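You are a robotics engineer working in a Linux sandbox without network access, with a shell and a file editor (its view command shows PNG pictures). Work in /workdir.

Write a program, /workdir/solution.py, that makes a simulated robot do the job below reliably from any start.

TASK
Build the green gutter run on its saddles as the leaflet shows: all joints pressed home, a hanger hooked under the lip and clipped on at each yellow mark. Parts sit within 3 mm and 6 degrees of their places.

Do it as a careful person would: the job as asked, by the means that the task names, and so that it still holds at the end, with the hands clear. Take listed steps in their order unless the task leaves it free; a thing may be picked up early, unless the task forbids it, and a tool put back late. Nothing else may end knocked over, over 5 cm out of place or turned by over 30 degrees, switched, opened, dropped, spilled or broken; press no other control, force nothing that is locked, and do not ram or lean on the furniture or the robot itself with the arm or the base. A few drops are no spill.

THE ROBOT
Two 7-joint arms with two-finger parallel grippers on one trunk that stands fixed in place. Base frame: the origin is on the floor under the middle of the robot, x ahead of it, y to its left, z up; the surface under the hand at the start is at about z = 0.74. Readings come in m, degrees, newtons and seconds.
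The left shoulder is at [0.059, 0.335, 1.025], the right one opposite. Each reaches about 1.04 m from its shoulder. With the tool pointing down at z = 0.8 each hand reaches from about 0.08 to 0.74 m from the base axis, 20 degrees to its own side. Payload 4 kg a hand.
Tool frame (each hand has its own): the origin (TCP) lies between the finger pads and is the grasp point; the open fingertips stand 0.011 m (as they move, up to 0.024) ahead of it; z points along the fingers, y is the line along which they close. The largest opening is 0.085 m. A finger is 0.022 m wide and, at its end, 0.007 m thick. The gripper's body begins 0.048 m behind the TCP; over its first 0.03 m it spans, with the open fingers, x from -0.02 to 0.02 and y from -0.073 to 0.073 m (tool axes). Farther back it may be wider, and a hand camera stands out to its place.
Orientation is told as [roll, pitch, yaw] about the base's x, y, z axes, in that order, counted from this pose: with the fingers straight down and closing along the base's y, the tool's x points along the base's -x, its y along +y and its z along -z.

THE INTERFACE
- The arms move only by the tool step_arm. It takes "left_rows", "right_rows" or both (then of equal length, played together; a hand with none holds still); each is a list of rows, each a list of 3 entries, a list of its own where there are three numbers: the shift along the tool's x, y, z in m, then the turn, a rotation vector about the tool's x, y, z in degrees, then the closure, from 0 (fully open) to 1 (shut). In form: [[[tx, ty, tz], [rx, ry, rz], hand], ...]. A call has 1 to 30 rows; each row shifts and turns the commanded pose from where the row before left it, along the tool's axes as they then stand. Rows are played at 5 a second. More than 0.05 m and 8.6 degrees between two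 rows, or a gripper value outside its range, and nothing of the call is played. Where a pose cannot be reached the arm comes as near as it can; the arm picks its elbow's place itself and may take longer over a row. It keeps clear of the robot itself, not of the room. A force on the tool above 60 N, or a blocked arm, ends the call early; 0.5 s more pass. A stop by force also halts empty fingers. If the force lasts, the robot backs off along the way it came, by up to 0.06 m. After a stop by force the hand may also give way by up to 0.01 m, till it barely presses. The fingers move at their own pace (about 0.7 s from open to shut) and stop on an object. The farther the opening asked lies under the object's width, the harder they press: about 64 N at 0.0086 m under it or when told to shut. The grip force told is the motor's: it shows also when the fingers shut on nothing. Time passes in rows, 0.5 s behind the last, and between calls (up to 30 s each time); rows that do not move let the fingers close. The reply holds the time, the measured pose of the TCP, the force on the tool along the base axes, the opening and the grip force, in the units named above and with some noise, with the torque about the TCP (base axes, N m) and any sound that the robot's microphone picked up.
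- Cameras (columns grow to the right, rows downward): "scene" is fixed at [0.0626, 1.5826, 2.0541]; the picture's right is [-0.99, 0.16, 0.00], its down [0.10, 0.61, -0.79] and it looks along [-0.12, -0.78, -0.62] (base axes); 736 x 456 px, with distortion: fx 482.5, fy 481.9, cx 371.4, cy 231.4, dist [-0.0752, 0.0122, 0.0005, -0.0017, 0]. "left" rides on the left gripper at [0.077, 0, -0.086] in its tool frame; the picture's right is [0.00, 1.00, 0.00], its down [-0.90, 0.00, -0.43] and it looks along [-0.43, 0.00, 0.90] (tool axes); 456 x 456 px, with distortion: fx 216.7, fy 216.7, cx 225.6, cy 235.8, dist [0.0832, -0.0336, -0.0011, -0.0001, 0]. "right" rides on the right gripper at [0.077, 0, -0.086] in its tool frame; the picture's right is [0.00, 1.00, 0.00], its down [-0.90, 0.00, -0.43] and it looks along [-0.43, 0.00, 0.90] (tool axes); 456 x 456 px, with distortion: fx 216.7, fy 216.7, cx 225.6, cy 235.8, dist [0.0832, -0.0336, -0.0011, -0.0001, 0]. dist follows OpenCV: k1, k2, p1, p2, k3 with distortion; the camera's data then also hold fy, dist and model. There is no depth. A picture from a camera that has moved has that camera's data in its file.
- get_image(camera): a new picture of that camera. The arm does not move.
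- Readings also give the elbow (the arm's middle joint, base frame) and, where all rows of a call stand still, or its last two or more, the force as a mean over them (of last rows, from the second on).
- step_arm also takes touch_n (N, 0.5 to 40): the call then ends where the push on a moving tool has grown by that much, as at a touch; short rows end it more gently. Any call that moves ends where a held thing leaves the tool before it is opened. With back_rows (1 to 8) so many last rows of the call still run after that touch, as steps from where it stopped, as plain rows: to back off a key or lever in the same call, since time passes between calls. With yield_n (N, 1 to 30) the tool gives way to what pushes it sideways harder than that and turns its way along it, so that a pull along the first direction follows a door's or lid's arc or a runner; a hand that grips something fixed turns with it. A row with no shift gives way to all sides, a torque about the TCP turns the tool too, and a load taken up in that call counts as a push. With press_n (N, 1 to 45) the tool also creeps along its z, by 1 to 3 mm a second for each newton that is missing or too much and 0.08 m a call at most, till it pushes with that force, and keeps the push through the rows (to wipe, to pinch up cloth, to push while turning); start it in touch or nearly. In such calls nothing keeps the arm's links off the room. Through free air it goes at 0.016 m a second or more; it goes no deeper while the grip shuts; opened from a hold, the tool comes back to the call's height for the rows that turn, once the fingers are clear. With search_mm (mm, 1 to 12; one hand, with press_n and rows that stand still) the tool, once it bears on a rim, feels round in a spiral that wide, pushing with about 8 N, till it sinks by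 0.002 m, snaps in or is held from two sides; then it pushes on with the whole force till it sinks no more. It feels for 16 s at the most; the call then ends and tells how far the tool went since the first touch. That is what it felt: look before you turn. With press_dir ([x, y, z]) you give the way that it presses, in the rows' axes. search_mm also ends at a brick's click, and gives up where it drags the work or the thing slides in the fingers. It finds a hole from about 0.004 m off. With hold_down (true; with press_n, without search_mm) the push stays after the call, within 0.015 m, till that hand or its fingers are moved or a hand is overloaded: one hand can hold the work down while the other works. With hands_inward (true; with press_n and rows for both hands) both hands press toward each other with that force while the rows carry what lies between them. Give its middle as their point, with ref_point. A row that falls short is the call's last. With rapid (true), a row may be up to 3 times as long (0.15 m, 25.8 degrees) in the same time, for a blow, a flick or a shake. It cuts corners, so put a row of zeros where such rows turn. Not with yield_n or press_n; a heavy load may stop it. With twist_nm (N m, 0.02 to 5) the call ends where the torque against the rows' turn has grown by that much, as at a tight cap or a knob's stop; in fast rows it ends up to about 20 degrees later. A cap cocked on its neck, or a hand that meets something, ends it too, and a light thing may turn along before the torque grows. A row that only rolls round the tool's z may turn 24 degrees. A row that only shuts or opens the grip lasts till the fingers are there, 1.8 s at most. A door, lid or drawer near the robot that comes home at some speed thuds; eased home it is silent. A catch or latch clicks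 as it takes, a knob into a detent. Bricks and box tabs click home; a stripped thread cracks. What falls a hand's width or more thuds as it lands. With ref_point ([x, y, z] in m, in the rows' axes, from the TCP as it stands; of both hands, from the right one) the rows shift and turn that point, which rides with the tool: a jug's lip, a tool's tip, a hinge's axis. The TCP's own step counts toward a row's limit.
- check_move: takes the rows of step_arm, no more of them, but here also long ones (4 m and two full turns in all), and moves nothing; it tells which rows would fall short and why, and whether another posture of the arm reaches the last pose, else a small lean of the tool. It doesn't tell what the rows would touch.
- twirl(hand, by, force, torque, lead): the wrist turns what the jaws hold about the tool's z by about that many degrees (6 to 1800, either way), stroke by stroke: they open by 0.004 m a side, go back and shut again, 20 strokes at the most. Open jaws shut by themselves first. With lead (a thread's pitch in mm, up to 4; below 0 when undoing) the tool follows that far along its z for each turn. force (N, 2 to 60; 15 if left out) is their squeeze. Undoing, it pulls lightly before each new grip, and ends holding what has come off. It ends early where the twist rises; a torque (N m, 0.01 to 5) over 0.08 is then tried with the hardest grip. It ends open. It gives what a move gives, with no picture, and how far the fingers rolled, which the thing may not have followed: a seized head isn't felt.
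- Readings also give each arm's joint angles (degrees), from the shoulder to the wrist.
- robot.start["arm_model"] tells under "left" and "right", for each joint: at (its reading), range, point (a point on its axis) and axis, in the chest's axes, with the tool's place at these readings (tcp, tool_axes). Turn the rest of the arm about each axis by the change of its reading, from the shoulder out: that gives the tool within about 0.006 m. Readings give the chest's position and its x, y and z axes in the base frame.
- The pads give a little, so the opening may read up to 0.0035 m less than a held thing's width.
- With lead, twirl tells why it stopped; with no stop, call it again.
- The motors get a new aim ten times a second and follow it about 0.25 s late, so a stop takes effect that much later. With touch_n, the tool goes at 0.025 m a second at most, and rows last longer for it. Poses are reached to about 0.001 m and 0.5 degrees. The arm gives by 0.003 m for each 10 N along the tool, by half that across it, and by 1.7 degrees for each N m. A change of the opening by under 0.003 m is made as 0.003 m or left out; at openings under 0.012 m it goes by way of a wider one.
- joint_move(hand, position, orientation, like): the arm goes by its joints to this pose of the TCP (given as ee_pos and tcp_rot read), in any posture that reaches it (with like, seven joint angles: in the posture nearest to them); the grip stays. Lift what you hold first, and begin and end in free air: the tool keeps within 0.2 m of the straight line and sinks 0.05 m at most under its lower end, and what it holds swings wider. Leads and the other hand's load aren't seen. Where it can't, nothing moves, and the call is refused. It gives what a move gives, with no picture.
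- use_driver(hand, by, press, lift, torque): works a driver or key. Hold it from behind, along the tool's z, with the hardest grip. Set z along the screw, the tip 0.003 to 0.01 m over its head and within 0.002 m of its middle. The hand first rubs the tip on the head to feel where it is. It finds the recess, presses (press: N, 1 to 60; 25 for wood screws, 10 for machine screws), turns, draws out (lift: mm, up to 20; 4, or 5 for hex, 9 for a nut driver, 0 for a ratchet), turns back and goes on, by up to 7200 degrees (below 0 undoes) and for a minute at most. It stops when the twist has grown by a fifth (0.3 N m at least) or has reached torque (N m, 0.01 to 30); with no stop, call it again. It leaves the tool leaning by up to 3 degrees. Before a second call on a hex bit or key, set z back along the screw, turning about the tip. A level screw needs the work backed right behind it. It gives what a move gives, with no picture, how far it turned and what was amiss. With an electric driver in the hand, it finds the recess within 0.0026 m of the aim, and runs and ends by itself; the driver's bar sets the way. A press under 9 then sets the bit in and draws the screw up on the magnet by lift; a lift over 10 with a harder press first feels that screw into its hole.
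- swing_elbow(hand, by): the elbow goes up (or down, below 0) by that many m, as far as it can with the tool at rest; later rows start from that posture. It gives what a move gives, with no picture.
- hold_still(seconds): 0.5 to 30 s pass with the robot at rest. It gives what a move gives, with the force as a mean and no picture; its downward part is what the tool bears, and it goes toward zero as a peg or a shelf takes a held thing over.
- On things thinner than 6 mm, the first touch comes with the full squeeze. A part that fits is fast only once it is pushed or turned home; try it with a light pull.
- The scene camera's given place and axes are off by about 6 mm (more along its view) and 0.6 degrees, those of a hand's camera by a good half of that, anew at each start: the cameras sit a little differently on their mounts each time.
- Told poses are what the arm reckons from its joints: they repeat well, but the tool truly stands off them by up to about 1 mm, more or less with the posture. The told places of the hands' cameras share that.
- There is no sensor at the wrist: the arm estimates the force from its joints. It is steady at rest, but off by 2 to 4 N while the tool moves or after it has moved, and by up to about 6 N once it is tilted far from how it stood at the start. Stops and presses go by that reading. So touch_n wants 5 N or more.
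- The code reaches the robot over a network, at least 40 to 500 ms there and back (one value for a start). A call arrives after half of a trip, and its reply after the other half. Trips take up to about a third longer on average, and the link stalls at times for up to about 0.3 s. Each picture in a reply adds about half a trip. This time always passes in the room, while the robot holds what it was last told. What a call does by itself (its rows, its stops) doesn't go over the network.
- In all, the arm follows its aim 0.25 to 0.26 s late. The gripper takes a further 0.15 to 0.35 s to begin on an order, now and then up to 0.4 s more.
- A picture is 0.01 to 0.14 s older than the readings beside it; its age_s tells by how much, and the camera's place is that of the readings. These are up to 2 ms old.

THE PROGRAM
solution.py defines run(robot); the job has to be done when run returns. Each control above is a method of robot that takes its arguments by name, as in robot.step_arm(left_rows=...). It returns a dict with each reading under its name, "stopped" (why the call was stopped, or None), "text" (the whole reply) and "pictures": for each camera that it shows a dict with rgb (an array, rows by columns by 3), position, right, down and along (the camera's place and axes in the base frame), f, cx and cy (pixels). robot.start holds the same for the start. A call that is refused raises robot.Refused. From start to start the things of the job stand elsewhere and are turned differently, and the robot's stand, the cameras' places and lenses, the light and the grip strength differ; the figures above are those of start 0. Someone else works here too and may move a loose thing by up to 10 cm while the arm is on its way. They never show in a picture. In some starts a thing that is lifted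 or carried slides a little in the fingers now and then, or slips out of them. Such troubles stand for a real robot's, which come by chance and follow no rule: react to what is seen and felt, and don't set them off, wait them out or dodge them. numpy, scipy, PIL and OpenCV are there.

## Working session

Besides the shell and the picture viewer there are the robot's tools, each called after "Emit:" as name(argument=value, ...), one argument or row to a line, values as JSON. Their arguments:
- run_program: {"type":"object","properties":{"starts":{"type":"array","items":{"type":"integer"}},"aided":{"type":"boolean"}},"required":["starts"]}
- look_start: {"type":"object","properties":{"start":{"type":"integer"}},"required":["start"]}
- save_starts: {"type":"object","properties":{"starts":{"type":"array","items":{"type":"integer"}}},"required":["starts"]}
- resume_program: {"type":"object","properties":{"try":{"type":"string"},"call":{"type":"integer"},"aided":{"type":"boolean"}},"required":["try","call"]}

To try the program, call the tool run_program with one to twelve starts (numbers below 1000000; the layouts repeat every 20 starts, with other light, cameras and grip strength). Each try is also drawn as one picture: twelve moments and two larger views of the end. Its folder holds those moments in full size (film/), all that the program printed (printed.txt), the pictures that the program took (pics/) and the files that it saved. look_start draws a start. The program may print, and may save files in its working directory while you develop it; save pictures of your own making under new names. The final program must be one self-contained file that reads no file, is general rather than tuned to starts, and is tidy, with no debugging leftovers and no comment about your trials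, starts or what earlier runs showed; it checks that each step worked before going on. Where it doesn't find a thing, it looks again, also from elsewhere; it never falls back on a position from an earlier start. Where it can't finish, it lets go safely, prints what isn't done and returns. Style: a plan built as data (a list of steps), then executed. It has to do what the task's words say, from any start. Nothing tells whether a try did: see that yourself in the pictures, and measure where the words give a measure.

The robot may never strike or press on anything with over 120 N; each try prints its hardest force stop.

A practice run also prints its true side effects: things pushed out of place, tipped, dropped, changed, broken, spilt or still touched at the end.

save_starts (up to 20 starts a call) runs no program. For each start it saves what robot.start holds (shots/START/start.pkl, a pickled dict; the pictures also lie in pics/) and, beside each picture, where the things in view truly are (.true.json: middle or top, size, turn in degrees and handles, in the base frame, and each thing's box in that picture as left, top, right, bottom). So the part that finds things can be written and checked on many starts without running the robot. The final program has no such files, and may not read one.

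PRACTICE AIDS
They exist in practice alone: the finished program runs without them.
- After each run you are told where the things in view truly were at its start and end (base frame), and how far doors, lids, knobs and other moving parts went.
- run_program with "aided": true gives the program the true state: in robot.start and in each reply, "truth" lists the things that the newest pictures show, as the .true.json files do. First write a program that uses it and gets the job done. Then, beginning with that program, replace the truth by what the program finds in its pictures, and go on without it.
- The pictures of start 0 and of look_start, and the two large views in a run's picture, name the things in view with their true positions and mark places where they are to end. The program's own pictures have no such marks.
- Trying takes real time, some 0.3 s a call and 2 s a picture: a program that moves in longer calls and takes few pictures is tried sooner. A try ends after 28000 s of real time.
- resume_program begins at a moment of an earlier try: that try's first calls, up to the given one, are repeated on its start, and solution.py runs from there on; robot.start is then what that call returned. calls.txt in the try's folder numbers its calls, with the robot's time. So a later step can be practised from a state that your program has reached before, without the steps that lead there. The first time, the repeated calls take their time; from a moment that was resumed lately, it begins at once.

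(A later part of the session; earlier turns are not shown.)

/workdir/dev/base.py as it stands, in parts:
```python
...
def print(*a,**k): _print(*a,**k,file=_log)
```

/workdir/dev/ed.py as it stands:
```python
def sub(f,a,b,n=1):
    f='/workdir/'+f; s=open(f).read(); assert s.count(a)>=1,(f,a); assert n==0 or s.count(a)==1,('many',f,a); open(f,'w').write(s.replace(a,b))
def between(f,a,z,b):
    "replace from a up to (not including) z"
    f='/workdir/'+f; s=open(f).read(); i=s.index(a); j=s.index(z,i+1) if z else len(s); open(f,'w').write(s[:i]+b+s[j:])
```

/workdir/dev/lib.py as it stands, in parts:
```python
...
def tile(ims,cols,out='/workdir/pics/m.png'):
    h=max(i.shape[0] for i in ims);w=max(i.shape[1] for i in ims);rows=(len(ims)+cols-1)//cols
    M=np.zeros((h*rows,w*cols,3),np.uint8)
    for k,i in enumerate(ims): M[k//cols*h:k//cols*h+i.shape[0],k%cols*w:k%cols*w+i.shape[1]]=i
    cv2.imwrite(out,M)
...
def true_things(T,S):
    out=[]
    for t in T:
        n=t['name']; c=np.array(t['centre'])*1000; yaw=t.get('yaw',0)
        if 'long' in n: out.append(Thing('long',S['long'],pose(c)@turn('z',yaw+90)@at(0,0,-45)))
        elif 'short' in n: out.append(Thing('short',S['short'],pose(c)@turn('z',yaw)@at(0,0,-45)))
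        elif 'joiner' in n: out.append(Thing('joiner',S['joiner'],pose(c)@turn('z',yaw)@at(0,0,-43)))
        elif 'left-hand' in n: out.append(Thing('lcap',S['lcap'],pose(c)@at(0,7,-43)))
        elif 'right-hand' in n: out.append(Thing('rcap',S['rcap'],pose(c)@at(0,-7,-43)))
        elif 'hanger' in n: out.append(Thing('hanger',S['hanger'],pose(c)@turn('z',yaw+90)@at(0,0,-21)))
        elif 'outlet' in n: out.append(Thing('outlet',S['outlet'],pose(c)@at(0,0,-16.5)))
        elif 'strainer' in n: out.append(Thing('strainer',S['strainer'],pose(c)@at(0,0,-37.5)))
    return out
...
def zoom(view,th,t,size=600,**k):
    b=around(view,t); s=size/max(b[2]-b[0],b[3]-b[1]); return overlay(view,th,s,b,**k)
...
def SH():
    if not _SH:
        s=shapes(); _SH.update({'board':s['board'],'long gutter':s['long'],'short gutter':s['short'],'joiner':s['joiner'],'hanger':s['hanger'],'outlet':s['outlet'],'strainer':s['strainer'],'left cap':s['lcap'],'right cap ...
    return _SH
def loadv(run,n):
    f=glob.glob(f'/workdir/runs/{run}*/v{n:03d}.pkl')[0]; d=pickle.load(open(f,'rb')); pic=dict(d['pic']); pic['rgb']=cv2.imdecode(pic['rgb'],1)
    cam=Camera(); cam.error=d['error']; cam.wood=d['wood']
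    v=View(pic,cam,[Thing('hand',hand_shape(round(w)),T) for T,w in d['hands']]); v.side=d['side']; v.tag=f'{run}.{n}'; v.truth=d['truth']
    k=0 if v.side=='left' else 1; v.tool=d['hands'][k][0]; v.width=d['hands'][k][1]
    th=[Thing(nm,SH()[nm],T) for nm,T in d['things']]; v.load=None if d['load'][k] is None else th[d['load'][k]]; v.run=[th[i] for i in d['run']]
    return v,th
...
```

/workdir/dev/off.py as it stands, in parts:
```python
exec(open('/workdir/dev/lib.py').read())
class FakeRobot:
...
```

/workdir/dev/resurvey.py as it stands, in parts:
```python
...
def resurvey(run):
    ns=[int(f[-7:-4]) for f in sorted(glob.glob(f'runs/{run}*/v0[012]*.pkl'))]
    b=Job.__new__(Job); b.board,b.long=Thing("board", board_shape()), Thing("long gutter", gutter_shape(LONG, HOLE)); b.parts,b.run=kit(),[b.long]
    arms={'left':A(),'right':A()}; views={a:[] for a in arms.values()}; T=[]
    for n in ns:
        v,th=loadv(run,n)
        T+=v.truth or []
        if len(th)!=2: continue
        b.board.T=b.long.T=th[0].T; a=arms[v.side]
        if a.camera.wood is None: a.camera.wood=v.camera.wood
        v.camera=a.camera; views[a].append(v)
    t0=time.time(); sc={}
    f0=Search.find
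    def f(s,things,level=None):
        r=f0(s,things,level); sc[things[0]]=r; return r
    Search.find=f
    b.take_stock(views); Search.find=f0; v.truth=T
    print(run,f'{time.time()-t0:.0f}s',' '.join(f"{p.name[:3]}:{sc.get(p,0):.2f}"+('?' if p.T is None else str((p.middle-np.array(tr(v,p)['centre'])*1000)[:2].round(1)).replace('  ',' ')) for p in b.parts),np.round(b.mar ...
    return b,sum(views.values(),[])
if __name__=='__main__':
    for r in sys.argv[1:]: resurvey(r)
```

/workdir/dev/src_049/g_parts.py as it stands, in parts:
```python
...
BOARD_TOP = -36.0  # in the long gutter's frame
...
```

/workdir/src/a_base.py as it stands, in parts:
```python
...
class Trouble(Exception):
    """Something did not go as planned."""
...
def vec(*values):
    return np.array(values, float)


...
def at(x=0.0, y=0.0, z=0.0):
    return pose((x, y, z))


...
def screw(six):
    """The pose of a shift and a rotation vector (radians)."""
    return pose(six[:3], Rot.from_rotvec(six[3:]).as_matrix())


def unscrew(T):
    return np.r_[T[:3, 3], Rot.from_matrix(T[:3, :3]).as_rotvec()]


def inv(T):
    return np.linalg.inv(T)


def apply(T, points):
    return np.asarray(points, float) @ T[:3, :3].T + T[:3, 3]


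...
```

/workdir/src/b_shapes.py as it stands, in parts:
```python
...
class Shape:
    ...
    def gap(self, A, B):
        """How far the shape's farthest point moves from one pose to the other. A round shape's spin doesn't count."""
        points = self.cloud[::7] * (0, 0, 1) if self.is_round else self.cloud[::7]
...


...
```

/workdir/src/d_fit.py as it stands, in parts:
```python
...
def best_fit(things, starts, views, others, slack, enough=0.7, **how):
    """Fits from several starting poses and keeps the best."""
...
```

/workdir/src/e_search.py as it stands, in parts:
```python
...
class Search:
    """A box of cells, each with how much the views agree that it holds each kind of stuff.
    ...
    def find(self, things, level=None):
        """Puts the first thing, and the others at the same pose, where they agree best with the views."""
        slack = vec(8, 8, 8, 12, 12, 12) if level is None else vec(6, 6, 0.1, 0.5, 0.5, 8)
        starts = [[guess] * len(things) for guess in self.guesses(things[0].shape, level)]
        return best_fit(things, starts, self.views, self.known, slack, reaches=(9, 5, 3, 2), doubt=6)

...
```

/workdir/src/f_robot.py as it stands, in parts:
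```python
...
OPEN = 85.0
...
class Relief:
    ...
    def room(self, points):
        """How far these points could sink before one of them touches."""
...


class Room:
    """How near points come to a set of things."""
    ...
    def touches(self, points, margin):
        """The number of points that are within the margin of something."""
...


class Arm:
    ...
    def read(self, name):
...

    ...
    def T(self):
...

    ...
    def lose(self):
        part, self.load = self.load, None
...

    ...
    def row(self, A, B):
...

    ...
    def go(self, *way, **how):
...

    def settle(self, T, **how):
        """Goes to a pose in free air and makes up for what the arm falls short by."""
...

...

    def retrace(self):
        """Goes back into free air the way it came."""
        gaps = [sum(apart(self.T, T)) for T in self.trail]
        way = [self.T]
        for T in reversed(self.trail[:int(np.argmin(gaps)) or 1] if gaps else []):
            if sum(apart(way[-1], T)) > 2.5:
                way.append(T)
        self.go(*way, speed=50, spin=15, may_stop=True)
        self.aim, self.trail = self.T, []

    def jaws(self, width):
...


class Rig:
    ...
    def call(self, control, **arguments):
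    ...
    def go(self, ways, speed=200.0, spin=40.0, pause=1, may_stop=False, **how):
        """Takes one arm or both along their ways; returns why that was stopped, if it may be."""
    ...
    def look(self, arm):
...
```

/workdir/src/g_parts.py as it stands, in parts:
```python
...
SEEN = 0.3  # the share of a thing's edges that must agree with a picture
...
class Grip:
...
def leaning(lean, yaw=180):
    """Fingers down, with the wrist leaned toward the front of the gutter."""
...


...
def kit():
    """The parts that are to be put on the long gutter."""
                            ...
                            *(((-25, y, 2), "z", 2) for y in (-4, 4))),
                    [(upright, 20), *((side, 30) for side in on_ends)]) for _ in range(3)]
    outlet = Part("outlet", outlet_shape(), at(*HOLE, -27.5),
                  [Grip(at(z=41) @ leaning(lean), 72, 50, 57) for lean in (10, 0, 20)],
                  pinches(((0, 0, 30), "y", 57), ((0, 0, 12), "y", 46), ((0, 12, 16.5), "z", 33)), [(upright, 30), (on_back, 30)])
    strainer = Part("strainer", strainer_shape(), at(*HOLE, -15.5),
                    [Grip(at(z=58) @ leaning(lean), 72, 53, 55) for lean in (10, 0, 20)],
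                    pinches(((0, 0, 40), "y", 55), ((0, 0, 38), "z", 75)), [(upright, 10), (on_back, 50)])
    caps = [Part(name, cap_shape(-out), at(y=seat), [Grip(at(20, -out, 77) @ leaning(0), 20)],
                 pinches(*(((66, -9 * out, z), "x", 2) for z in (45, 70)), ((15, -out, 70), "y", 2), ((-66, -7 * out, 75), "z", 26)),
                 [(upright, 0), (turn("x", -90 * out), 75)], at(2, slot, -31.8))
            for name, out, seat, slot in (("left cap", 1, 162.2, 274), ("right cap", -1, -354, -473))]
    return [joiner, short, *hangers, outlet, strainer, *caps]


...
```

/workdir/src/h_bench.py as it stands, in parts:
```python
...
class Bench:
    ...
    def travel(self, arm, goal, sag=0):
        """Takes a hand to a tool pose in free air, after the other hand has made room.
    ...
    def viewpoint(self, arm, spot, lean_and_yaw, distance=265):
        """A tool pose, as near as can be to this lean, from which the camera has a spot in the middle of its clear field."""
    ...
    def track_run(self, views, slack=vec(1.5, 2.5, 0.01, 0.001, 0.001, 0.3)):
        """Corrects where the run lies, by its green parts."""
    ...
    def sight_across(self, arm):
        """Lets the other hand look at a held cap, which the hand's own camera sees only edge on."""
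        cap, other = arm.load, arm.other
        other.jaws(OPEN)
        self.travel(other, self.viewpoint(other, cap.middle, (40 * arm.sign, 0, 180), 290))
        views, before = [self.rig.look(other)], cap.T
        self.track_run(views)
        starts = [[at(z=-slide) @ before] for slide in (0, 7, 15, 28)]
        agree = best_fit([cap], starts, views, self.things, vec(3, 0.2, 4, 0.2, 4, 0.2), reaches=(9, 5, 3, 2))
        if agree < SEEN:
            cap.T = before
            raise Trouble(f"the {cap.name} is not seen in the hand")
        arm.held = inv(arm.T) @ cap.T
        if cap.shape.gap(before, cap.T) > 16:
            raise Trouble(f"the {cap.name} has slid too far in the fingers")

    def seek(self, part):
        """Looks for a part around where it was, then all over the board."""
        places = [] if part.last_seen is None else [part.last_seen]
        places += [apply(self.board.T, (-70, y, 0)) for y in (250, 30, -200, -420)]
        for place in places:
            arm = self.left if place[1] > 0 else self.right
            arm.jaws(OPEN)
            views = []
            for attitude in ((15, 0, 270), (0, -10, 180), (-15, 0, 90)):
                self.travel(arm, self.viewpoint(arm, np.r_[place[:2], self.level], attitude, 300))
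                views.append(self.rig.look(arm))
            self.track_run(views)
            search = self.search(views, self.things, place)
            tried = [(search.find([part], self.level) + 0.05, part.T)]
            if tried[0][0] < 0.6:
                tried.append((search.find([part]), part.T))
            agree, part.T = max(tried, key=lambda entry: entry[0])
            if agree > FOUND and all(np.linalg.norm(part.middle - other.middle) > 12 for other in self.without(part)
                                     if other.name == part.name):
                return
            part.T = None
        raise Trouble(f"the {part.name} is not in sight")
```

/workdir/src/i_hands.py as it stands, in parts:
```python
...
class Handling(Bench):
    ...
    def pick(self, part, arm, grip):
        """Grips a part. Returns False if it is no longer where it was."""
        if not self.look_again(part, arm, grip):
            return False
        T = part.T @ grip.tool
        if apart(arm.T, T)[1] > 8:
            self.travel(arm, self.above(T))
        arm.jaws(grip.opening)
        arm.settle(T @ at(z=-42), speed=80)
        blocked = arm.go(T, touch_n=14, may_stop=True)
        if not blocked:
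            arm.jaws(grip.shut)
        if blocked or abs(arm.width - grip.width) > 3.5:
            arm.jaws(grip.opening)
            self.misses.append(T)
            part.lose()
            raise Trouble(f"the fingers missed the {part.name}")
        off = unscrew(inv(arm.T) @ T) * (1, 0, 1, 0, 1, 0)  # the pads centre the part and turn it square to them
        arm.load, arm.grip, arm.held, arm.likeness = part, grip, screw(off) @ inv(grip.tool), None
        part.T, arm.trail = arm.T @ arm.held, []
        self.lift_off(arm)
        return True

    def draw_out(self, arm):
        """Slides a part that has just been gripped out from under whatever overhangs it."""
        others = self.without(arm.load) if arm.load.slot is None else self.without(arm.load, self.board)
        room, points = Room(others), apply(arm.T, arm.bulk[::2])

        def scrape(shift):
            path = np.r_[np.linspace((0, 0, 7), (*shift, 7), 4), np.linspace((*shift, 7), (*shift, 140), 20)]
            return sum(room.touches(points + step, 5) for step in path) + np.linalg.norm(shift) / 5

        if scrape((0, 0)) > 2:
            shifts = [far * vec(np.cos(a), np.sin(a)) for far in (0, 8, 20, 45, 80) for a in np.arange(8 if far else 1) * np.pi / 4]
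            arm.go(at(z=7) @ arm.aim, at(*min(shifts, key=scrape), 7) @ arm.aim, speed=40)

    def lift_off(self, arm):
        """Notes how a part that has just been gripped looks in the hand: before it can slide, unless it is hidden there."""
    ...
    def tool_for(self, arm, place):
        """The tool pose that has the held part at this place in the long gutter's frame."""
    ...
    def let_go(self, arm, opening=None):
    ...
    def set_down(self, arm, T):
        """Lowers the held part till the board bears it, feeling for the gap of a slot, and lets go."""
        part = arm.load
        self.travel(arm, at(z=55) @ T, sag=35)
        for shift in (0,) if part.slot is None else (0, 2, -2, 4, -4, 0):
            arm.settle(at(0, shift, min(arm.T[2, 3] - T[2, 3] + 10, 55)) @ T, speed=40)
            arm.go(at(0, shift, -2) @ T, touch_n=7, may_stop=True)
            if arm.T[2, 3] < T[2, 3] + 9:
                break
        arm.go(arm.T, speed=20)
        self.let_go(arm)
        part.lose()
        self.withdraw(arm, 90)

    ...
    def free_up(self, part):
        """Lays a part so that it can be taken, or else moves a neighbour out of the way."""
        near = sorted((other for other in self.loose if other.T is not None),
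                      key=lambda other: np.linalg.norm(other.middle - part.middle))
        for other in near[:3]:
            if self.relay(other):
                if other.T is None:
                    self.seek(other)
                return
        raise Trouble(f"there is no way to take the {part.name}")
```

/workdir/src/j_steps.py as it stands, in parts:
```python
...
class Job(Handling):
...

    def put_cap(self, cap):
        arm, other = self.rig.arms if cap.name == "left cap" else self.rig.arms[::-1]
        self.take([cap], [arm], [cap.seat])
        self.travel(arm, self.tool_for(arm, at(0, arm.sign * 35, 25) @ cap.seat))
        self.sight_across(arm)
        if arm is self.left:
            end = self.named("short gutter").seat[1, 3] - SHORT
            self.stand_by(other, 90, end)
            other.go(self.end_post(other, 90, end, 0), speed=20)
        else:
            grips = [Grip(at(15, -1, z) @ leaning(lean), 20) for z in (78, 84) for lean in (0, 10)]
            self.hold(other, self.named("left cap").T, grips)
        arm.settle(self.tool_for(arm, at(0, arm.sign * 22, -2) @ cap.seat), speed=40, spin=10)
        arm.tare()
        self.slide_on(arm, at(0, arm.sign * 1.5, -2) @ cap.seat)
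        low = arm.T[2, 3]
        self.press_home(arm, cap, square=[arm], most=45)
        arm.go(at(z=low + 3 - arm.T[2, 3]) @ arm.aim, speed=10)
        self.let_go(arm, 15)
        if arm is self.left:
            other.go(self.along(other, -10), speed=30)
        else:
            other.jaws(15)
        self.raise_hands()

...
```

```bash
cd /workdir; grep -B2 -e "--- seek" runs/04[5-9]*/log.txt runs/05[0-7]*/log.txt | grep -E "txt- +fit" | grep -v "057_start12" | cut -c1-175 | awk 'NR<8||NR%4==0'; grep -h -E "^ +fit .* (left|right) cap" runs/05[1-7]*/log.txt | awk '{print $2,$3}' | sort | head -30 | tr '\n' ';'
```

```text
runs/047_start21/log.txt-     fit 0.01 n174  hanger [-180.8 -169.   -16.6] [ -0.2  -0.2 -22.1] moved[0. 0. 0.] err[-77.8 -42.   -1.6] y-120.0 t1
runs/048_start21/log.txt-     fit 0.04 n156  joiner [-163.8 -258.4   10.5] [-0.1 -0.1 -3.8] moved[-1.8 -2.3 -0. ] err[-18.8  22.6  -0.5] y0.0 t90
runs/049_start21/log.txt-     fit 0.06 n157  joiner [-161.6 -260.3   10.6] [-0.1 -0.1 -3.5] moved[ 0.4 -4.2  0. ] err[-56.6   3.7  -0.4] y-1.0 t90
runs/049_start21/log.txt-     fit 0.28 n99  right cap [   2.4 -466.8   10.3] [-3.5 -0.1  0. ] moved[-0.3 -0.2 -0. ] err[ 0.4 -1.8 -1.7] y0.0 t90
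runs/049_start21/log.txt-     fit 0.24 n73  right cap [   2.4 -464.3    9.7] [-0.8 -0.1  1.6] moved[-1.4  0.7 -0. ] err[ 0.4  0.7 -2.3] y0.0 t90
runs/049_start21/log.txt-     fit 0.28 n113  right cap [   2.1 -465.    10.5] [-0.8  0.  -0.6] moved[-0.2 -0.5 -0. ] err[ 0.1  0.  -1.5] y0.0 t90
runs/049_start21/log.txt-     fit 0.30 n114  right cap [   2.3 -465.7   10.7] [-2.4 -0.3  0.1] moved[-0.  -0.3 -0. ] err[ 0.3 -0.7 -1.3] y0.0 t90
runs/049_start21/log.txt-     fit 0.25 n128  right cap [   2.  -464.2   10.4] [-0.7  0.   0.4] moved[-0.2  0.3  0. ] err[ 0.   0.8 -1.6] y0.0 t90
runs/049_start21/log.txt-     fit 0.25 n112  right cap [   2.1 -464.6   10.5] [-0.8  0.1  0.6] moved[-0.  -0.2 -0. ] err[ 0.1  0.4 -1.5] y0.0 t90
runs/049_start21/log.txt-     fit 0.23 n71  right cap [   2.5 -464.4   10. ] [-0.8  0.   1.6] moved[-1.   0.4  0. ] err[ 0.5  0.6 -2. ] y0.0 t90
runs/049_start21/log.txt-     fit 0.23 n81  right cap [   2.7 -464.8    9.8] [-0.7  0.   1.1] moved[-0.6  0.   0. ] err[ 0.7  0.2 -2.2] y0.0 t90
runs/053_start4/log.txt-     fit 0.01 n181  hanger [-161.8 -159.3  -16.5] [-0.1 -0.1 -0. ] moved[0. 0. 0.] err[ 7.2 69.7 -1.5] y-75.0 t1
runs/057_start8/log.txt-     fit 0.01 n200  hanger [-162.3   -9.5  -15.9] [-0. -0.  0.] moved[0. 0. 0.] err[10.7 60.5 -0.9] y-83.0 t1
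0.42 n282;0.44 n248;0.46 n256;0.46 n86;0.48 n264;0.50 n260;0.50 n91;0.51 n245;0.51 n86;0.51 n94;0.51 n95;0.52 n97;0.53 n243;0.54 n258;0.54 n276;0.54 n86;0.54 n95;0.55 n273;0.55 n92;0.56 n270;0.57 n94;0.58 n88;0.59 n87;0.59 n91;0.60 n278;0.60 n90;0.60 n92;0.60 n93;0.60 n94;0.61 n250;
```

```bash
cd /workdir; cat > /tmp/e.py <<'E'
exec(open('/workdir/dev/ed.py').read())
sub('src/g_parts.py','[Grip(at(20, -out, 77) @ leaning(0), 20)]','[Grip(at(17, -out, 68) @ leaning(0), 20)]')
between('src/h_bench.py','''        """Lets the other hand look at a held cap''','''    def seek(self, part):''','''        """Lets the other hand look at a held cap, which the hand's own camera sees only edge on."""
        cap, other = arm.load, arm.other
        other.jaws(OPEN)
        self.travel(other, self.viewpoint(other, cap.middle, (38 * arm.sign, 0, 180), 290))
        views, before = [self.rig.look(other)], cap.T
        self.track_run(views)
        starts = [[at(z=-slide) @ before] for slide in (0, 8, 16, 24, 32)]
        if best_fit([cap], starts, views, self.things, vec(3, 0.2, 4, 0.2, 4, 0.2), 0.6, reaches=(9, 5, 3, 2)) < SEEN:
            cap.T = before
            raise Trouble(f"the {cap.name} is not seen in the hand")
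        arm.held = inv(arm.T) @ cap.T

''')
sub('src/h_bench.py','for attitude in ((15, 0, 270), (0, -10, 180), (-15, 0, 90)):','for attitude in ((-10, 0, 270), (0, -25, 180), (0, 10, 180), (10, 0, 90)):')
sub('src/j_steps.py','''    def put_cap(self, cap):
''','''    def carry_cap(self, arm):
        """Takes a cap to the run's end so low that, should it slip, it stands on the board before it leaves the pads."""
        cap = arm.load
        place = at(0, arm.sign * 45, -2) @ cap.seat
        for _ in range(4):
            stand, way = arm.aim, self.way(arm, self.tool_for(arm, place))
            if arm.go(*way, touch_n=9, may_stop=True):
                arm.go(way[0], speed=30)
            else:
                self.sight_across(arm)
                if cap.shape.gap(arm.held, inv(arm.grip.tool)) < 10:
                    arm.trail = []
                    return
                stand = self.long.T @ at(z=cap.slot[2, 3] + 2) @ place @ arm.grip.tool
            arm.go(at(z=-2) @ stand, touch_n=7, may_stop=True)
            self.let_go(arm, 13)
            arm.settle(stand, speed=30)
            self.grasp(cap, arm, arm.grip, stand)
        raise Trouble(f"the {cap.name} keeps sliding in the fingers")

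    def put_cap(self, cap):
''')
sub('src/j_steps.py','''        self.travel(arm, self.tool_for(arm, at(0, arm.sign * 35, 25) @ cap.seat))
        self.sight_across(arm)
''','''        self.carry_cap(arm)
''')
between('src/i_hands.py','''        blocked = arm.go(T, touch_n=14, may_stop=True)
''','''    def draw_out(self, arm):''','''        self.grasp(part, arm, grip, T, blocked=arm.go(T, touch_n=14, may_stop=True))
        self.lift_off(arm)
        return True

    def grasp(self, part, arm, grip, T, blocked=None):
        """Shuts the fingers on a part, with the tool at this pose, and checks by their opening that they have it."""
        if not blocked:
            arm.jaws(grip.shut)
        if blocked or abs(arm.width - grip.width) > 3.5 or arm.width < 0.8:
            arm.jaws(grip.opening)
            self.misses.append(T)
            part.lose()
            raise Trouble(f"the fingers missed the {part.name}")
        off = unscrew(inv(arm.T) @ T) * (1, 0, 1, 0, 1, 0)  # the pads centre the part and turn it square to them
        arm.load, arm.grip, arm.held, arm.likeness = part, grip, screw(off) @ inv(grip.tool), None
        part.T, arm.trail = arm.T @ arm.held, []

''')
between('src/i_hands.py','''        for shift in (0,) if part.slot is None''','''        arm.go(arm.T, speed=20)
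        self.let_go(arm)''','''        arm.go(at(z=-2) @ T, touch_n=7, may_stop=True)
        if part.slot is not None and arm.T[2, 3] > T[2, 3] + 9:
            arm.feel_for_gap()
''')
sub('src/f_robot.py','''    def retrace(self):
''','''    def feel_for_gap(self):
        """Presses down lightly and feels round till what the hand holds sinks in."""
        rows = {f"{self.side}_rows": [self.row(self.T, self.T)] * 30}
        self.rig.call("step_arm", **rows, press_n=8, press_dir=(-self.T[2, :3]).tolist(), search_mm=6)
        self.aim = self.T

    def retrace(self):
''')
sub('src/i_hands.py','''        near = sorted((other for other in self.loose if other.T is not None),
                      key=lambda other: np.linalg.norm(other.middle - part.middle))
        for other in near[:3]:
''','''        room = Room([part])
        near = [other for other in self.loose if other is part or other.T is not None and other.slot is None
                and room.touches(apply(other.T, other.shape.cloud), 70)]
        for other in sorted(near, key=lambda other: np.linalg.norm(other.middle - part.middle)):
''')
sub('src/e_search.py','''        slack = vec(8, 8, 8, 12, 12, 12) if level is None else vec(6, 6, 0.1, 0.5, 0.5, 8)
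''','''        slack, reaches = (vec(12, 12, 12, 30, 30, 30), (15, 12)) if level is None else (vec(6, 6, 0.1, 0.5, 0.5, 8), ())
''')
sub('src/e_search.py','reaches=(9, 5, 3, 2), doubt=6)','reaches=(*reaches, 9, 5, 3, 2), doubt=6)')
E
python3 /tmp/e.py; cat > dev/reseek.py <<'E'
exec(open('/workdir/dev/lib.py').read())
def reseek(run,ns,name,show=True):
    vs=[loadv(run,n) for n in ns]; th=vs[0][1]; views=[v for v,_ in vs]
    part=next(p for p in kit() if p.name==name); N={'left cap':'left-hand','right cap':'right-hand','short gutter':'short'}.get(name,name)
    eye=np.mean([apply(v.T,(0,0,290)) for v in views],0)
    cands=[u for v in views for u in v.truth if N in u['name'] and not any(t.name==name and np.linalg.norm(t.middle-np.array(u['centre'])*1000)<6 for t in th)]
    u=min(cands,key=lambda u:np.linalg.norm(np.array(u['centre'])*1000-eye)); c=np.array(u['centre'])*1000
    level=th[0].T[2,3]+BOARD_TOP; t0=time.time()
    s=Search(views,th,np.r_[c[:2]-190,level-15],np.r_[c[:2]+190,level+160]); r=s.find([part])
    mid=(lambda p:(p.min(0)+p.max(0))/2)(apply(part.T,part.shape.cloud))
    print(run,name,f'{time.time()-t0:.0f}s',round(r,2),best_fit.all,'err',part.middle-c,Rot.from_matrix(part.T[:3,:3]).as_euler('xyz',degrees=True),u.get('tilt'))
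    return [zoom(v,th+[part],part,380,match=True,only=[name],gain=1.3) for v in views]
if __name__=='__main__':
    a=sys.argv; tile(reseek(a[1],eval(a[2]),a[3]),4)
E
python3 dev/reseek.py 057_start12 287,289,291 "left cap";  python3 dev/reseek.py 057_start12 1002,1004,1006 "right cap"
```

```text
057_start12 left cap 8s 0.39 [0.14, 0.09, 0.14, 0.09, 0.27, 0.18, 0.39, 0.07] err [ -6.38 -17.31  17.63] [145.33  -9.88   4.94] 16
057_start12 right cap 8s 0.28 [0.25, 0.23, 0.24, 0.19, 0.28, 0.18, 0.27, 0.23] err [10.61 -4.31 35.7 ] [-67.72  59.85 -69.33] 162
```

```bash
cd /workdir; ls; ls runs | tail -20; wc -l src/*.py; cat build.sh
```

```text
__pycache__
build.sh
dev
pics
runs
shots
solution.py
src
start0
tab.py
tab.txt
tab2.py
049_start24
049_start26
050_start21
051_start22
051_start24
052_start24
053_start3
053_start4
053_start5
053_start6
054_start4
055_start12
055_start14
055_start15
055_start8
056_start14
057_start12
057_start15
057_start16
057_start8
   89 src/a_base.py
  160 src/b_shapes.py
  141 src/c_camera.py
  235 src/d_fit.py
   88 src/e_search.py
  209 src/f_robot.py
   97 src/g_parts.py
  254 src/h_bench.py
  257 src/i_hands.py
  413 src/j_steps.py
 1943 total
#!/bin/bash
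cd /workdir
if [ "$1" = final ]; then cat src/[a-y]_*.py | grep -v "# DEV" > solution.py
else (cat src/[a-y]_*.py; echo "STEPS_LOGGED='survey find_board read_marks centre_run take seek squeeze press_down relay recover put_down free_up hold inspect set_down'.split()"; cat dev/hooks.py; [ -n "$1" ] && cat $1) > solution.py; fi
python3 -m py_compile solution.py
```

```bash
cd /workdir; cat src/a_base.py src/b_shapes.py src/c_camera.py
```

```text
"""Builds the green gutter run on its saddles.

Lengths are in mm, angles in degrees and forces in N. A pose is a 4 x 4 matrix. The gutter's
parts share one frame: x across the run toward the back wall, y along it, z up from its floor.
"""
from contextlib import suppress
from dataclasses import dataclass
from functools import cache
from typing import Callable

import cv2
import numpy as np
from scipy.linalg import eigh
from scipy.ndimage import label
from scipy.optimize import least_squares, minimize
from scipy.spatial import cKDTree
from scipy.spatial.transform import Rotation as Rot


class Trouble(Exception):
    """Something did not go as planned."""


# ---------------------------------------------------------------- geometry

def vec(*values):
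    return np.array(values, float)


def unit(v):
    return v / np.maximum(np.linalg.norm(v, axis=-1, keepdims=True), 1e-9)


def pose(place=(0, 0, 0), rotation=np.eye(3)):
    T = np.eye(4)
    T[:3, :3], T[:3, 3] = rotation, place
    return T


def at(x=0.0, y=0.0, z=0.0):
    return pose((x, y, z))


def turn(axis, degrees):
    return pose(rotation=Rot.from_euler(axis, degrees, degrees=True).as_matrix())


def screw(six):
    """The pose of a shift and a rotation vector (radians)."""
    return pose(six[:3], Rot.from_rotvec(six[3:]).as_matrix())


def unscrew(T):
    return np.r_[T[:3, 3], Rot.from_matrix(T[:3, :3]).as_rotvec()]


def inv(T):
    return np.linalg.inv(T)


def apply(T, points):
    return np.asarray(points, float) @ T[:3, :3].T + T[:3, 3]


def apart(A, B):
    """Distance and angle between two poses."""
    six = unscrew(inv(A) @ B)
    return np.linalg.norm(six[:3]), np.degrees(np.linalg.norm(six[3:]))


def down(yaw):
    """The tool with its fingers down. Its camera is on the +x side at 180, on the +y side at 270."""
    return turn("z", yaw) @ turn("y", 180)


def stance(T):
    """A tool pose as place, lean and yaw: straight lines in these keep the wrist away from its stop."""
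    lean = unit(np.cross((0, 0, -1), T[:3, 2])) * np.arccos(np.clip(-T[2, 2], -1, 1))
    side = Rot.from_rotvec(-lean).apply(T[:3, 1])
    return np.r_[T[:3, 3], np.degrees(lean[:2]), np.degrees(np.arctan2(-side[0], side[1])) % 360]


def lean_of(T):
    return np.degrees(np.arccos(np.clip(-T[2, 2], -1, 1)))


def from_stance(s):
    return screw(np.r_[s[:3], np.radians(s[3:5]), 0]) @ down(s[5])


# ---------------------------------------------------------------- shapes

WOOD, GREEN, GREY, METAL, WIRE, WHITE, BLACK, YELLOW, HAND, ELSE = range(10)


def skin(rows, front, back=None):
    """The flat four-sided faces between rows of points, with the stuff seen from either side."""
    r = np.asarray(rows, float)
    faces = np.stack([r[:-1, :-1], r[:-1, 1:], r[1:, 1:], r[1:, :-1]], axis=2).reshape(-1, 4, 3)
    return faces, np.tile([front, front if back is None else back], (len(faces), 1))


def section(outline, y):
    return [(x, y, z) for x, z in outline]


def sheet(outline, y0, y1, front, back=None):
    return skin([section(outline, y0), section(outline, y1)], front, back)


def block(outline, y0, y1, stuff):
    """A solid with this outline in x and z."""
    ring = [*outline, outline[0]]
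    hub = [np.mean(outline, axis=0)] * len(ring)
    return skin([section(hub, y0), section(ring, y0), section(ring, y1), section(hub, y1)], stuff)


def box(x0, x1, y0, y1, z0, z1, stuff):
    return block([(x0, z0), (x1, z0), (x1, z1), (x0, z1)], y0, y1, stuff)


def lathe(outline, stuff, sides=24):
    """A round thing with this outline in radius and z."""
    a = np.linspace(0, 2 * np.pi, sides + 1)
    return skin([np.c_[r * np.cos(a), r * np.sin(a), np.full(sides + 1, z)] for r, z in outline], stuff)


def moved(T, piece):
    return apply(T, piece[0]), piece[1]


class Shape:
    """Faces, with points along their edges (for pictures) and all over them (for clearances)."""

    def __init__(self, *pieces, spacing=4.0, is_round=False, rings=()):
        self.is_round, self.rings = is_round, rings  # rings: radius and height of a cage's wires
        self.faces, self.stuff = (np.concatenate(column) for column in zip(*pieces))
        self.normals = unit(np.cross(self.faces[:, 2] - self.faces[:, 0], self.faces[:, 3] - self.faces[:, 1]))
        edges, cloud, owner = {}, [], []
        for k, face in enumerate(self.faces):
            for side in range(4):
                ends = np.round(face[[side, (side + 1) % 4]], 2) + 0.0
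                edges.setdefault(frozenset(map(tuple, ends)), []).append((k, side))
            sides = np.linalg.norm(face - np.roll(face, -1, axis=0), axis=1)
            u, v = (g.reshape(-1, 1) for g in np.meshgrid(
                *(np.linspace(0, 1, int(max(sides[i], sides[i + 2]) / spacing) + 2) for i in (0, 1))))
            cloud.append((face[0] * (1 - u) + face[1] * u) * (1 - v) + (face[3] * (1 - u) + face[2] * u) * v)
            owner += [k] * len(u)
        cloud = np.concatenate(cloud)
        _, kept = np.unique(np.round(cloud / (0.6 * spacing)), axis=0, return_index=True)
        self.cloud, self.cloud_face = cloud[kept], np.array(owner)[kept]
        marks = []
        for ends, users in edges.items():
            (k, side), (other, _) = users[0], users[-1]
            flush = len(users) > 1 and abs(self.normals[k] @ self.normals[other]) > 0.9999
            if len(ends) == 2 and not (flush and set(self.stuff[k]) == set(self.stuff[other])):
                n = int(np.ceil(np.linalg.norm(np.subtract(*ends)) / spacing))
                marks += [(k, side, (i + 0.5) / n) for i in range(n)]
        k, side, share = np.array(marks).T
        a, b = (self.faces[k.astype(int), (side.astype(int) + i) % 4] for i in (0, 1))
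        self.edge, self.tangent = a + share[:, None] * (b - a), unit(b - a)
        self.middle = (self.cloud.min(axis=0) + self.cloud.max(axis=0)) / 2

    def gap(self, A, B):
        """How far the shape's farthest point moves from one pose to the other. A round shape's spin doesn't count."""
        points = self.cloud[::7] * (0, 0, 1) if self.is_round else self.cloud[::7]
        return np.linalg.norm(apply(A, points) - apply(B, points), axis=1).max()


GUTTER = [(64.5, 89.5), (62.5, 83), (62.5, 0.5), (-19, 0), (-20, 12), (-30.5, 16.5), (-35.5, 23.5), (-40.5, 35),
          (-45.5, 51), (-49.5, 60), (-55, 65.5), (-61.5, 68.5), (-63, 80.5), (-54, 87), (-53, 80.5)]
SLEEVE = [(66, 89.5), (66, -3.5), (-23, -3.5), (-23, 10), (-35, 15), (-52, 60), (-65.5, 65.5), (-65, 87.5)]
FLARE = [(67.2, 90), (67.2, -4.2), (-24.3, -4.2), (-24.3, 9), (-36, 14.7), (-54, 59), (-67, 65), (-67, 89.8)]
STRAP = [(-57.2, 22.1), (-62.3, 15.4), (-58.3, 5.4), (0.9, -0.6), (13.4, 27.9), (24.8, 26.3), (39, 21.7), (45.7, 1.9),
         (52.9, 1.3), (58.1, 4.3), (58.9, 29.6), (62.7, 29.9), (61.7, 19), (63.7, 15.2)]
TUBE = [(21, 0), (22.8, 0), (23.9, 31), (29.3, 31), (29.3, 33), (22.5, 33), (21, 0)]
CAGE = [(0, 0), (18.1, 0.5), (20.1, 18), (26.5, 22.6), (27.3, 55.7), (7.3, 75.5), (0, 75.5)]
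LONG, SHORT, JOINER = 160.2, 95.0, 30.1  # half their lengths
HOLE, HOLE_RADIUS = (21.7, 20.0), 24.5
BOARD_X, BOARD_Y, BOARD_TOP = (-249.5, 108.5), (-549.7, 349.3), -36.0  # in the long gutter's frame


def gutter_shape(half, hole=None):
    pieces = [sheet(GUTTER[:3], -half, half, GREEN, GREY), sheet(GUTTER[3:], -half, half, GREEN, GREY)]
    if hole is None:
        return Shape(*pieces, sheet(GUTTER[2:4], -half, half, GREEN, GREY))
    (back, _), (front, _) = GUTTER[2:4]
    a = np.linspace(0, np.pi, 17)
    xs, ys = hole[0] + HOLE_RADIUS * np.cos(a), HOLE_RADIUS * np.sin(a)
    line = [(x, 0) for x in (back, *xs, front)]
    rims = [[(x, hole[1] + sign * y, 0) for (x, _), y in zip(line, (0, *ys, 0))] for sign in (-1, 1)]
    return Shape(*pieces, skin([section(line, -half), rims[0]], GREEN, GREY),
                 skin([rims[1], section(line, half)], GREEN, GREY))


def joiner_shape():
    return Shape(skin([section(FLARE, -JOINER), section(SLEEVE, -25.3), section(SLEEVE, 25.3), section(FLARE, JOINER)], GREEN))


def cap_shape(inward):
    """Its plate lies at y = 0."""
    ring = [*SLEEVE, SLEEVE[0]]
    return Shape(skin([section([(0, 70)] * len(ring), 0), section(ring, 0)], GREEN),
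                 skin([section(SLEEVE, 0), section(SLEEVE, 9.7 * inward), section(FLARE, 14 * inward)], GREEN))


def hanger_shape():
    bolt = lathe([(0, -2.75), (3.4, -2.75), (3.4, 2.75), (1.9, 2.75), (1.9, 85), (0, 85)], BLACK, 8)
    return Shape(sheet(STRAP, -11.2, 11.2, METAL), moved(at(-28.7, 0, 35.7) @ turn("y", 107.4), bolt), spacing=3)


def outlet_shape():
    return Shape(lathe(TUBE, WHITE), is_round=True)


def strainer_shape():
    return Shape(lathe(CAGE, WIRE), is_round=True, rings=[(26.3, 56), (20, 19.5)])


def board_shape():
    """The board with its saddles and the caps' slots, in the frame of a long gutter that lies in its place."""
    pieces = [box(*BOARD_X, *BOARD_Y, BOARD_TOP - 12, BOARD_TOP, WOOD)]
    for y in (105, -105, -253, -317):
        pieces += [box(-33, 77, y - 15, y + 15, BOARD_TOP, 0, WOOD), box(-33, -23.5, y - 15, y + 15, 0, 9, WOOD),
                   box(67.5, 77, y - 15, y + 15, 0, 9, WOOD)]
    for y in (280.5, 255.5, -452.5, -477.5):
        pieces.append(box(-27, 73, y - 4, y + 4, BOARD_TOP, -20, WOOD))
    return Shape(*pieces)


def fingertip(width):
    """How far the fingertips stand ahead of the TCP."""
    return np.sqrt(57 ** 2 - (width / 2 - 5.1) ** 2) - 32.3


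@cache
def hand_shape(width):
    """The gripper at this opening, in its tool frame. Outlines are given in y and the distance behind the TCP."""
    y, h = width / 2, -fingertip(width)
    elbow = vec(56, 56) + vec(17, 19) * width / 85
    links = [([(y, h), (y + 7, h), (y + 12, h + 38), (y, h + 38)], 11),
             ([(y + 1, h + 38), (y + 13, h + 37), (y + 31, h + 48), elbow, elbow + (-4, 12), (30, 92), (y + 4, h + 50)], 14),
             ([(y + 2, h + 44), (y + 12, h + 42), (y + 15, h + 50), (19, 80), (7, 78)], 19.5)]
    pieces = [moved(turn("z", side) @ turn("x", 180), block(outline, -half, half, HAND))
              for outline, half in links for side in (90, -90)]
    return Shape(*pieces, box(-12, 12, -22, 22, -60, -48, HAND), box(-20, 20, -33, 33, -80, -56, HAND), box(-30, 30, -37, 37, -100, -78, HAND),
                 lathe([(0, -98), (39, -98), (45, -160), (48, -310)], HAND, 12), box(-55, -30, -16, 16, -120, -82, HAND),
                 box(35, 100, -22, 22, -120, -92, HAND), spacing=5)


# ---------------------------------------------------------------- pictures

TONES = np.array([[1 / 3, 1, -0.5], [1 / 3, 0, 1], [1 / 3, -1, -0.5]], np.float32)  # light, warm, green
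WOOD_TONE = vec(0, 0.5, 0.05)


def sample(image, uv):
    """The image's values at these pixel positions."""
    flat = uv.reshape(-1, 2).astype(np.float32)
    grid = np.resize(flat, (len(flat) // 1000 + 1, 1000, 2))
    values = cv2.remap(image, grid, None, cv2.INTER_LINEAR, borderMode=cv2.BORDER_REPLICATE)
    return values.reshape(-1, *image.shape[2:])[:len(flat)].reshape(uv.shape[:-1] + image.shape[2:])


class Camera:
    """What has been learnt of a hand's camera: its error on the mount, and how it shows the board's wood."""

    def __init__(self):
        self.error = np.zeros(6)
        self.wood = None


class View:
    """One picture, with the things that were close to the lens when it was taken."""

    def __init__(self, picture, camera, near=()):
        self.camera, self.near = camera, list(near)
        self.rgb = np.asarray(picture["rgb"], np.float32)
        axes = Rot.from_matrix(np.column_stack([picture[name] for name in ("right", "down", "along")]))
        self.told = pose(1000 * np.array(picture["position"]), axes.as_matrix())
        self.lens = np.array([[picture["f"], 0, picture["cx"]],
                              [0, picture.get("fy", picture["f"]), picture["cy"]], [0, 0, 1]], float)
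        self.dist = np.array(picture.get("dist", np.zeros(5)), float)
        self.raw_tones = np.log(cv2.GaussianBlur(self.rgb, (0, 0), 0.6) + 6) @ TONES
        self.blue = np.log(cv2.GaussianBlur(self.rgb[..., 2], (0, 0), 0.6) + 6)  # wood is dark in it, wire light
        lines = cv2.morphologyEx(self.blue, cv2.MORPH_TOPHAT, np.ones((5, 5)))
        self.mesh = cv2.medianBlur(cv2.GaussianBlur(lines, (0, 0), 1.5), 5)  # how full of thin light lines each place is
        if camera.wood is None:
            camera.wood = self.wood_tone()

    @property
    def T(self):
        return self.told @ screw(self.camera.error)

    @property
    def tones(self):
        return self.raw_tones - self.camera.wood.astype(np.float32)

    def wood_tone(self):
        tones, tone = self.raw_tones.reshape(-1, 3), WOOD_TONE
        tones = tones[tones[:, 0] > 4.2]
        for reach in (0.25, 0.15, 0.1, 0.1):
            like = tones[np.hypot(tones[:, 1] - tone[1], 2 * (tones[:, 2] - tone[2])) < reach]
            if len(like) < 500:
                return WOOD_TONE + (5, 0, 0)
            tone = np.median(like, axis=0)
        return tone

    def pixels(self, points):
        seen = apply(inv(self.T), points)
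        x, y = np.moveaxis(seen[..., :2] / np.maximum(seen[..., 2:], 1e-3), -1, 0)
        k1, k2, p1, p2, k3 = self.dist
        r2 = np.minimum(x * x + y * y, 2.6)
        gain = 1 + r2 * (k1 + r2 * (k2 + r2 * k3))
        u = x * gain + 2 * p1 * x * y + p2 * (r2 + 2 * x * x)
        v = y * gain + 2 * p2 * x * y + p1 * (r2 + 2 * y * y)
        return np.stack([u, v], -1) * self.lens.diagonal()[:2] + self.lens[:2, 2]

    def rays(self, uv):
        flat = cv2.undistortPointsIter(uv.reshape(-1, 1, 2).astype(float), self.lens, self.dist,
                                       None, None, (3, 20, 1e-6)).reshape(-1, 2)
        return np.c_[flat, np.ones(len(flat))] @ self.T[:3, :3].T

    def on_level(self, uv, z):
        eye, rays = self.T[:3, 3], self.rays(uv)
        return eye + rays * (z - eye[2]) / rays[:, 2:]

    def shows(self, uv, margin=0):
        return np.all((uv >= margin) & (uv <= vec(*self.rgb.shape[1::-1]) - 1 - margin), axis=-1)


def grain_map(view, grid):
    """The wood's grain as seen on a level grid of points, and where it is seen well."""
    uv = view.pixels(grid)
    tones = sample(view.tones, uv)
    smooth = cv2.GaussianBlur(tones, (0, 0), 1.2)
    steep = unit(view.T[:3, 3] - grid)[..., 2] > 0.6
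    wood = view.shows(uv, 2) & steep & (np.hypot(smooth[..., 1], 2 * smooth[..., 2]) < 0.2) & (smooth[..., 0] > -0.7)
    return smooth[..., 0] - cv2.GaussianBlur(tones[..., 0], (0, 0), 3.5), wood.astype(np.uint8)


def best_shift(patch, area):
    """Where the patch lies in the area, from its middle, and a weight that tells in which directions that is sure."""
    fit = cv2.matchTemplate(area, patch, cv2.TM_CCOEFF_NORMED).astype(float)
    i, j = np.unravel_index(fit.argmax(), fit.shape)
    if fit[i, j] < 0.7 or min(i, j) == 0 or max(i, j) == len(fit) - 1:
        return None
    q = fit[i - 1:i + 2, j - 1:j + 2]
    mixed = (q[2, 2] + q[0, 0] - q[2, 0] - q[0, 2]) / 4
    bend = -np.array([[q[2, 1] + q[0, 1] - 2 * q[1, 1], mixed], [mixed, q[1, 2] + q[1, 0] - 2 * q[1, 1]]])
    if np.linalg.eigvalsh(bend)[0] < 1e-3:
        return None
    slope = vec(q[2, 1] - q[0, 1], q[1, 2] - q[1, 0]) / 2
    return vec(i, j) - len(fit) // 2 + np.linalg.solve(bend, slope), np.linalg.cholesky(bend / np.trace(bend)).T


def calibrate(camera, views, grid, level):
    """Finds the camera's error on its mount by making the board's grain agree between views.

    Returns the height of the board's top."""
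    half = 12
    for reach in (9, 3, 2):
        grid[..., 2] = level
        maps, wide = [grain_map(view, grid) for view in views], half + reach
        clear = [cv2.erode(wood, np.ones((2 * half + 9,) * 2), borderValue=0) for _, wood in maps]
        pairs = []
        for a in range(len(views)):
            for b in range(a):
                for i, j in 10 * np.argwhere((clear[a] & clear[b])[wide:-wide:10, wide:-wide:10]) + wide:
                    found = best_shift(maps[a][0][i - half:i + half + 1, j - half:j + half + 1],
                                       maps[b][0][i - wide:i + wide + 1, j - wide:j + wide + 1])
                    if found:
                        moved = grid[i, j] + found[0] @ (grid[[1, 0], [0, 1]] - grid[0, 0])
                        pairs.append(((a, b), (views[a].pixels(grid[i, j]), views[b].pixels(moved)), found[1]))
        if len(pairs) < 40:
            raise Trouble("the board's grain is not seen well enough to calibrate a camera")
        owner, uv, weight = (np.array(column) for column in zip(*pairs))
        axes = unit(grid[[1, 0], [0, 1]] - grid[0, 0])

        def misfit(x):
            camera.error, places = x[:6], np.zeros((len(pairs), 2, 3))
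            for k in np.unique(owner):
                places[owner == k] = views[k].on_level(uv[owner == k], x[6])
            gaps = (places[:, 0] - places[:, 1]) @ axes.T
            return np.r_[np.einsum("nij,nj->ni", weight, gaps).ravel(), x[:3] * 0.03, x[3:6] * 15]

        x = least_squares(misfit, np.r_[camera.error, level], loss="cauchy", f_scale=reach / 8, x_scale="jac").x
        camera.error, level = x[:6], x[6]
    return level
```

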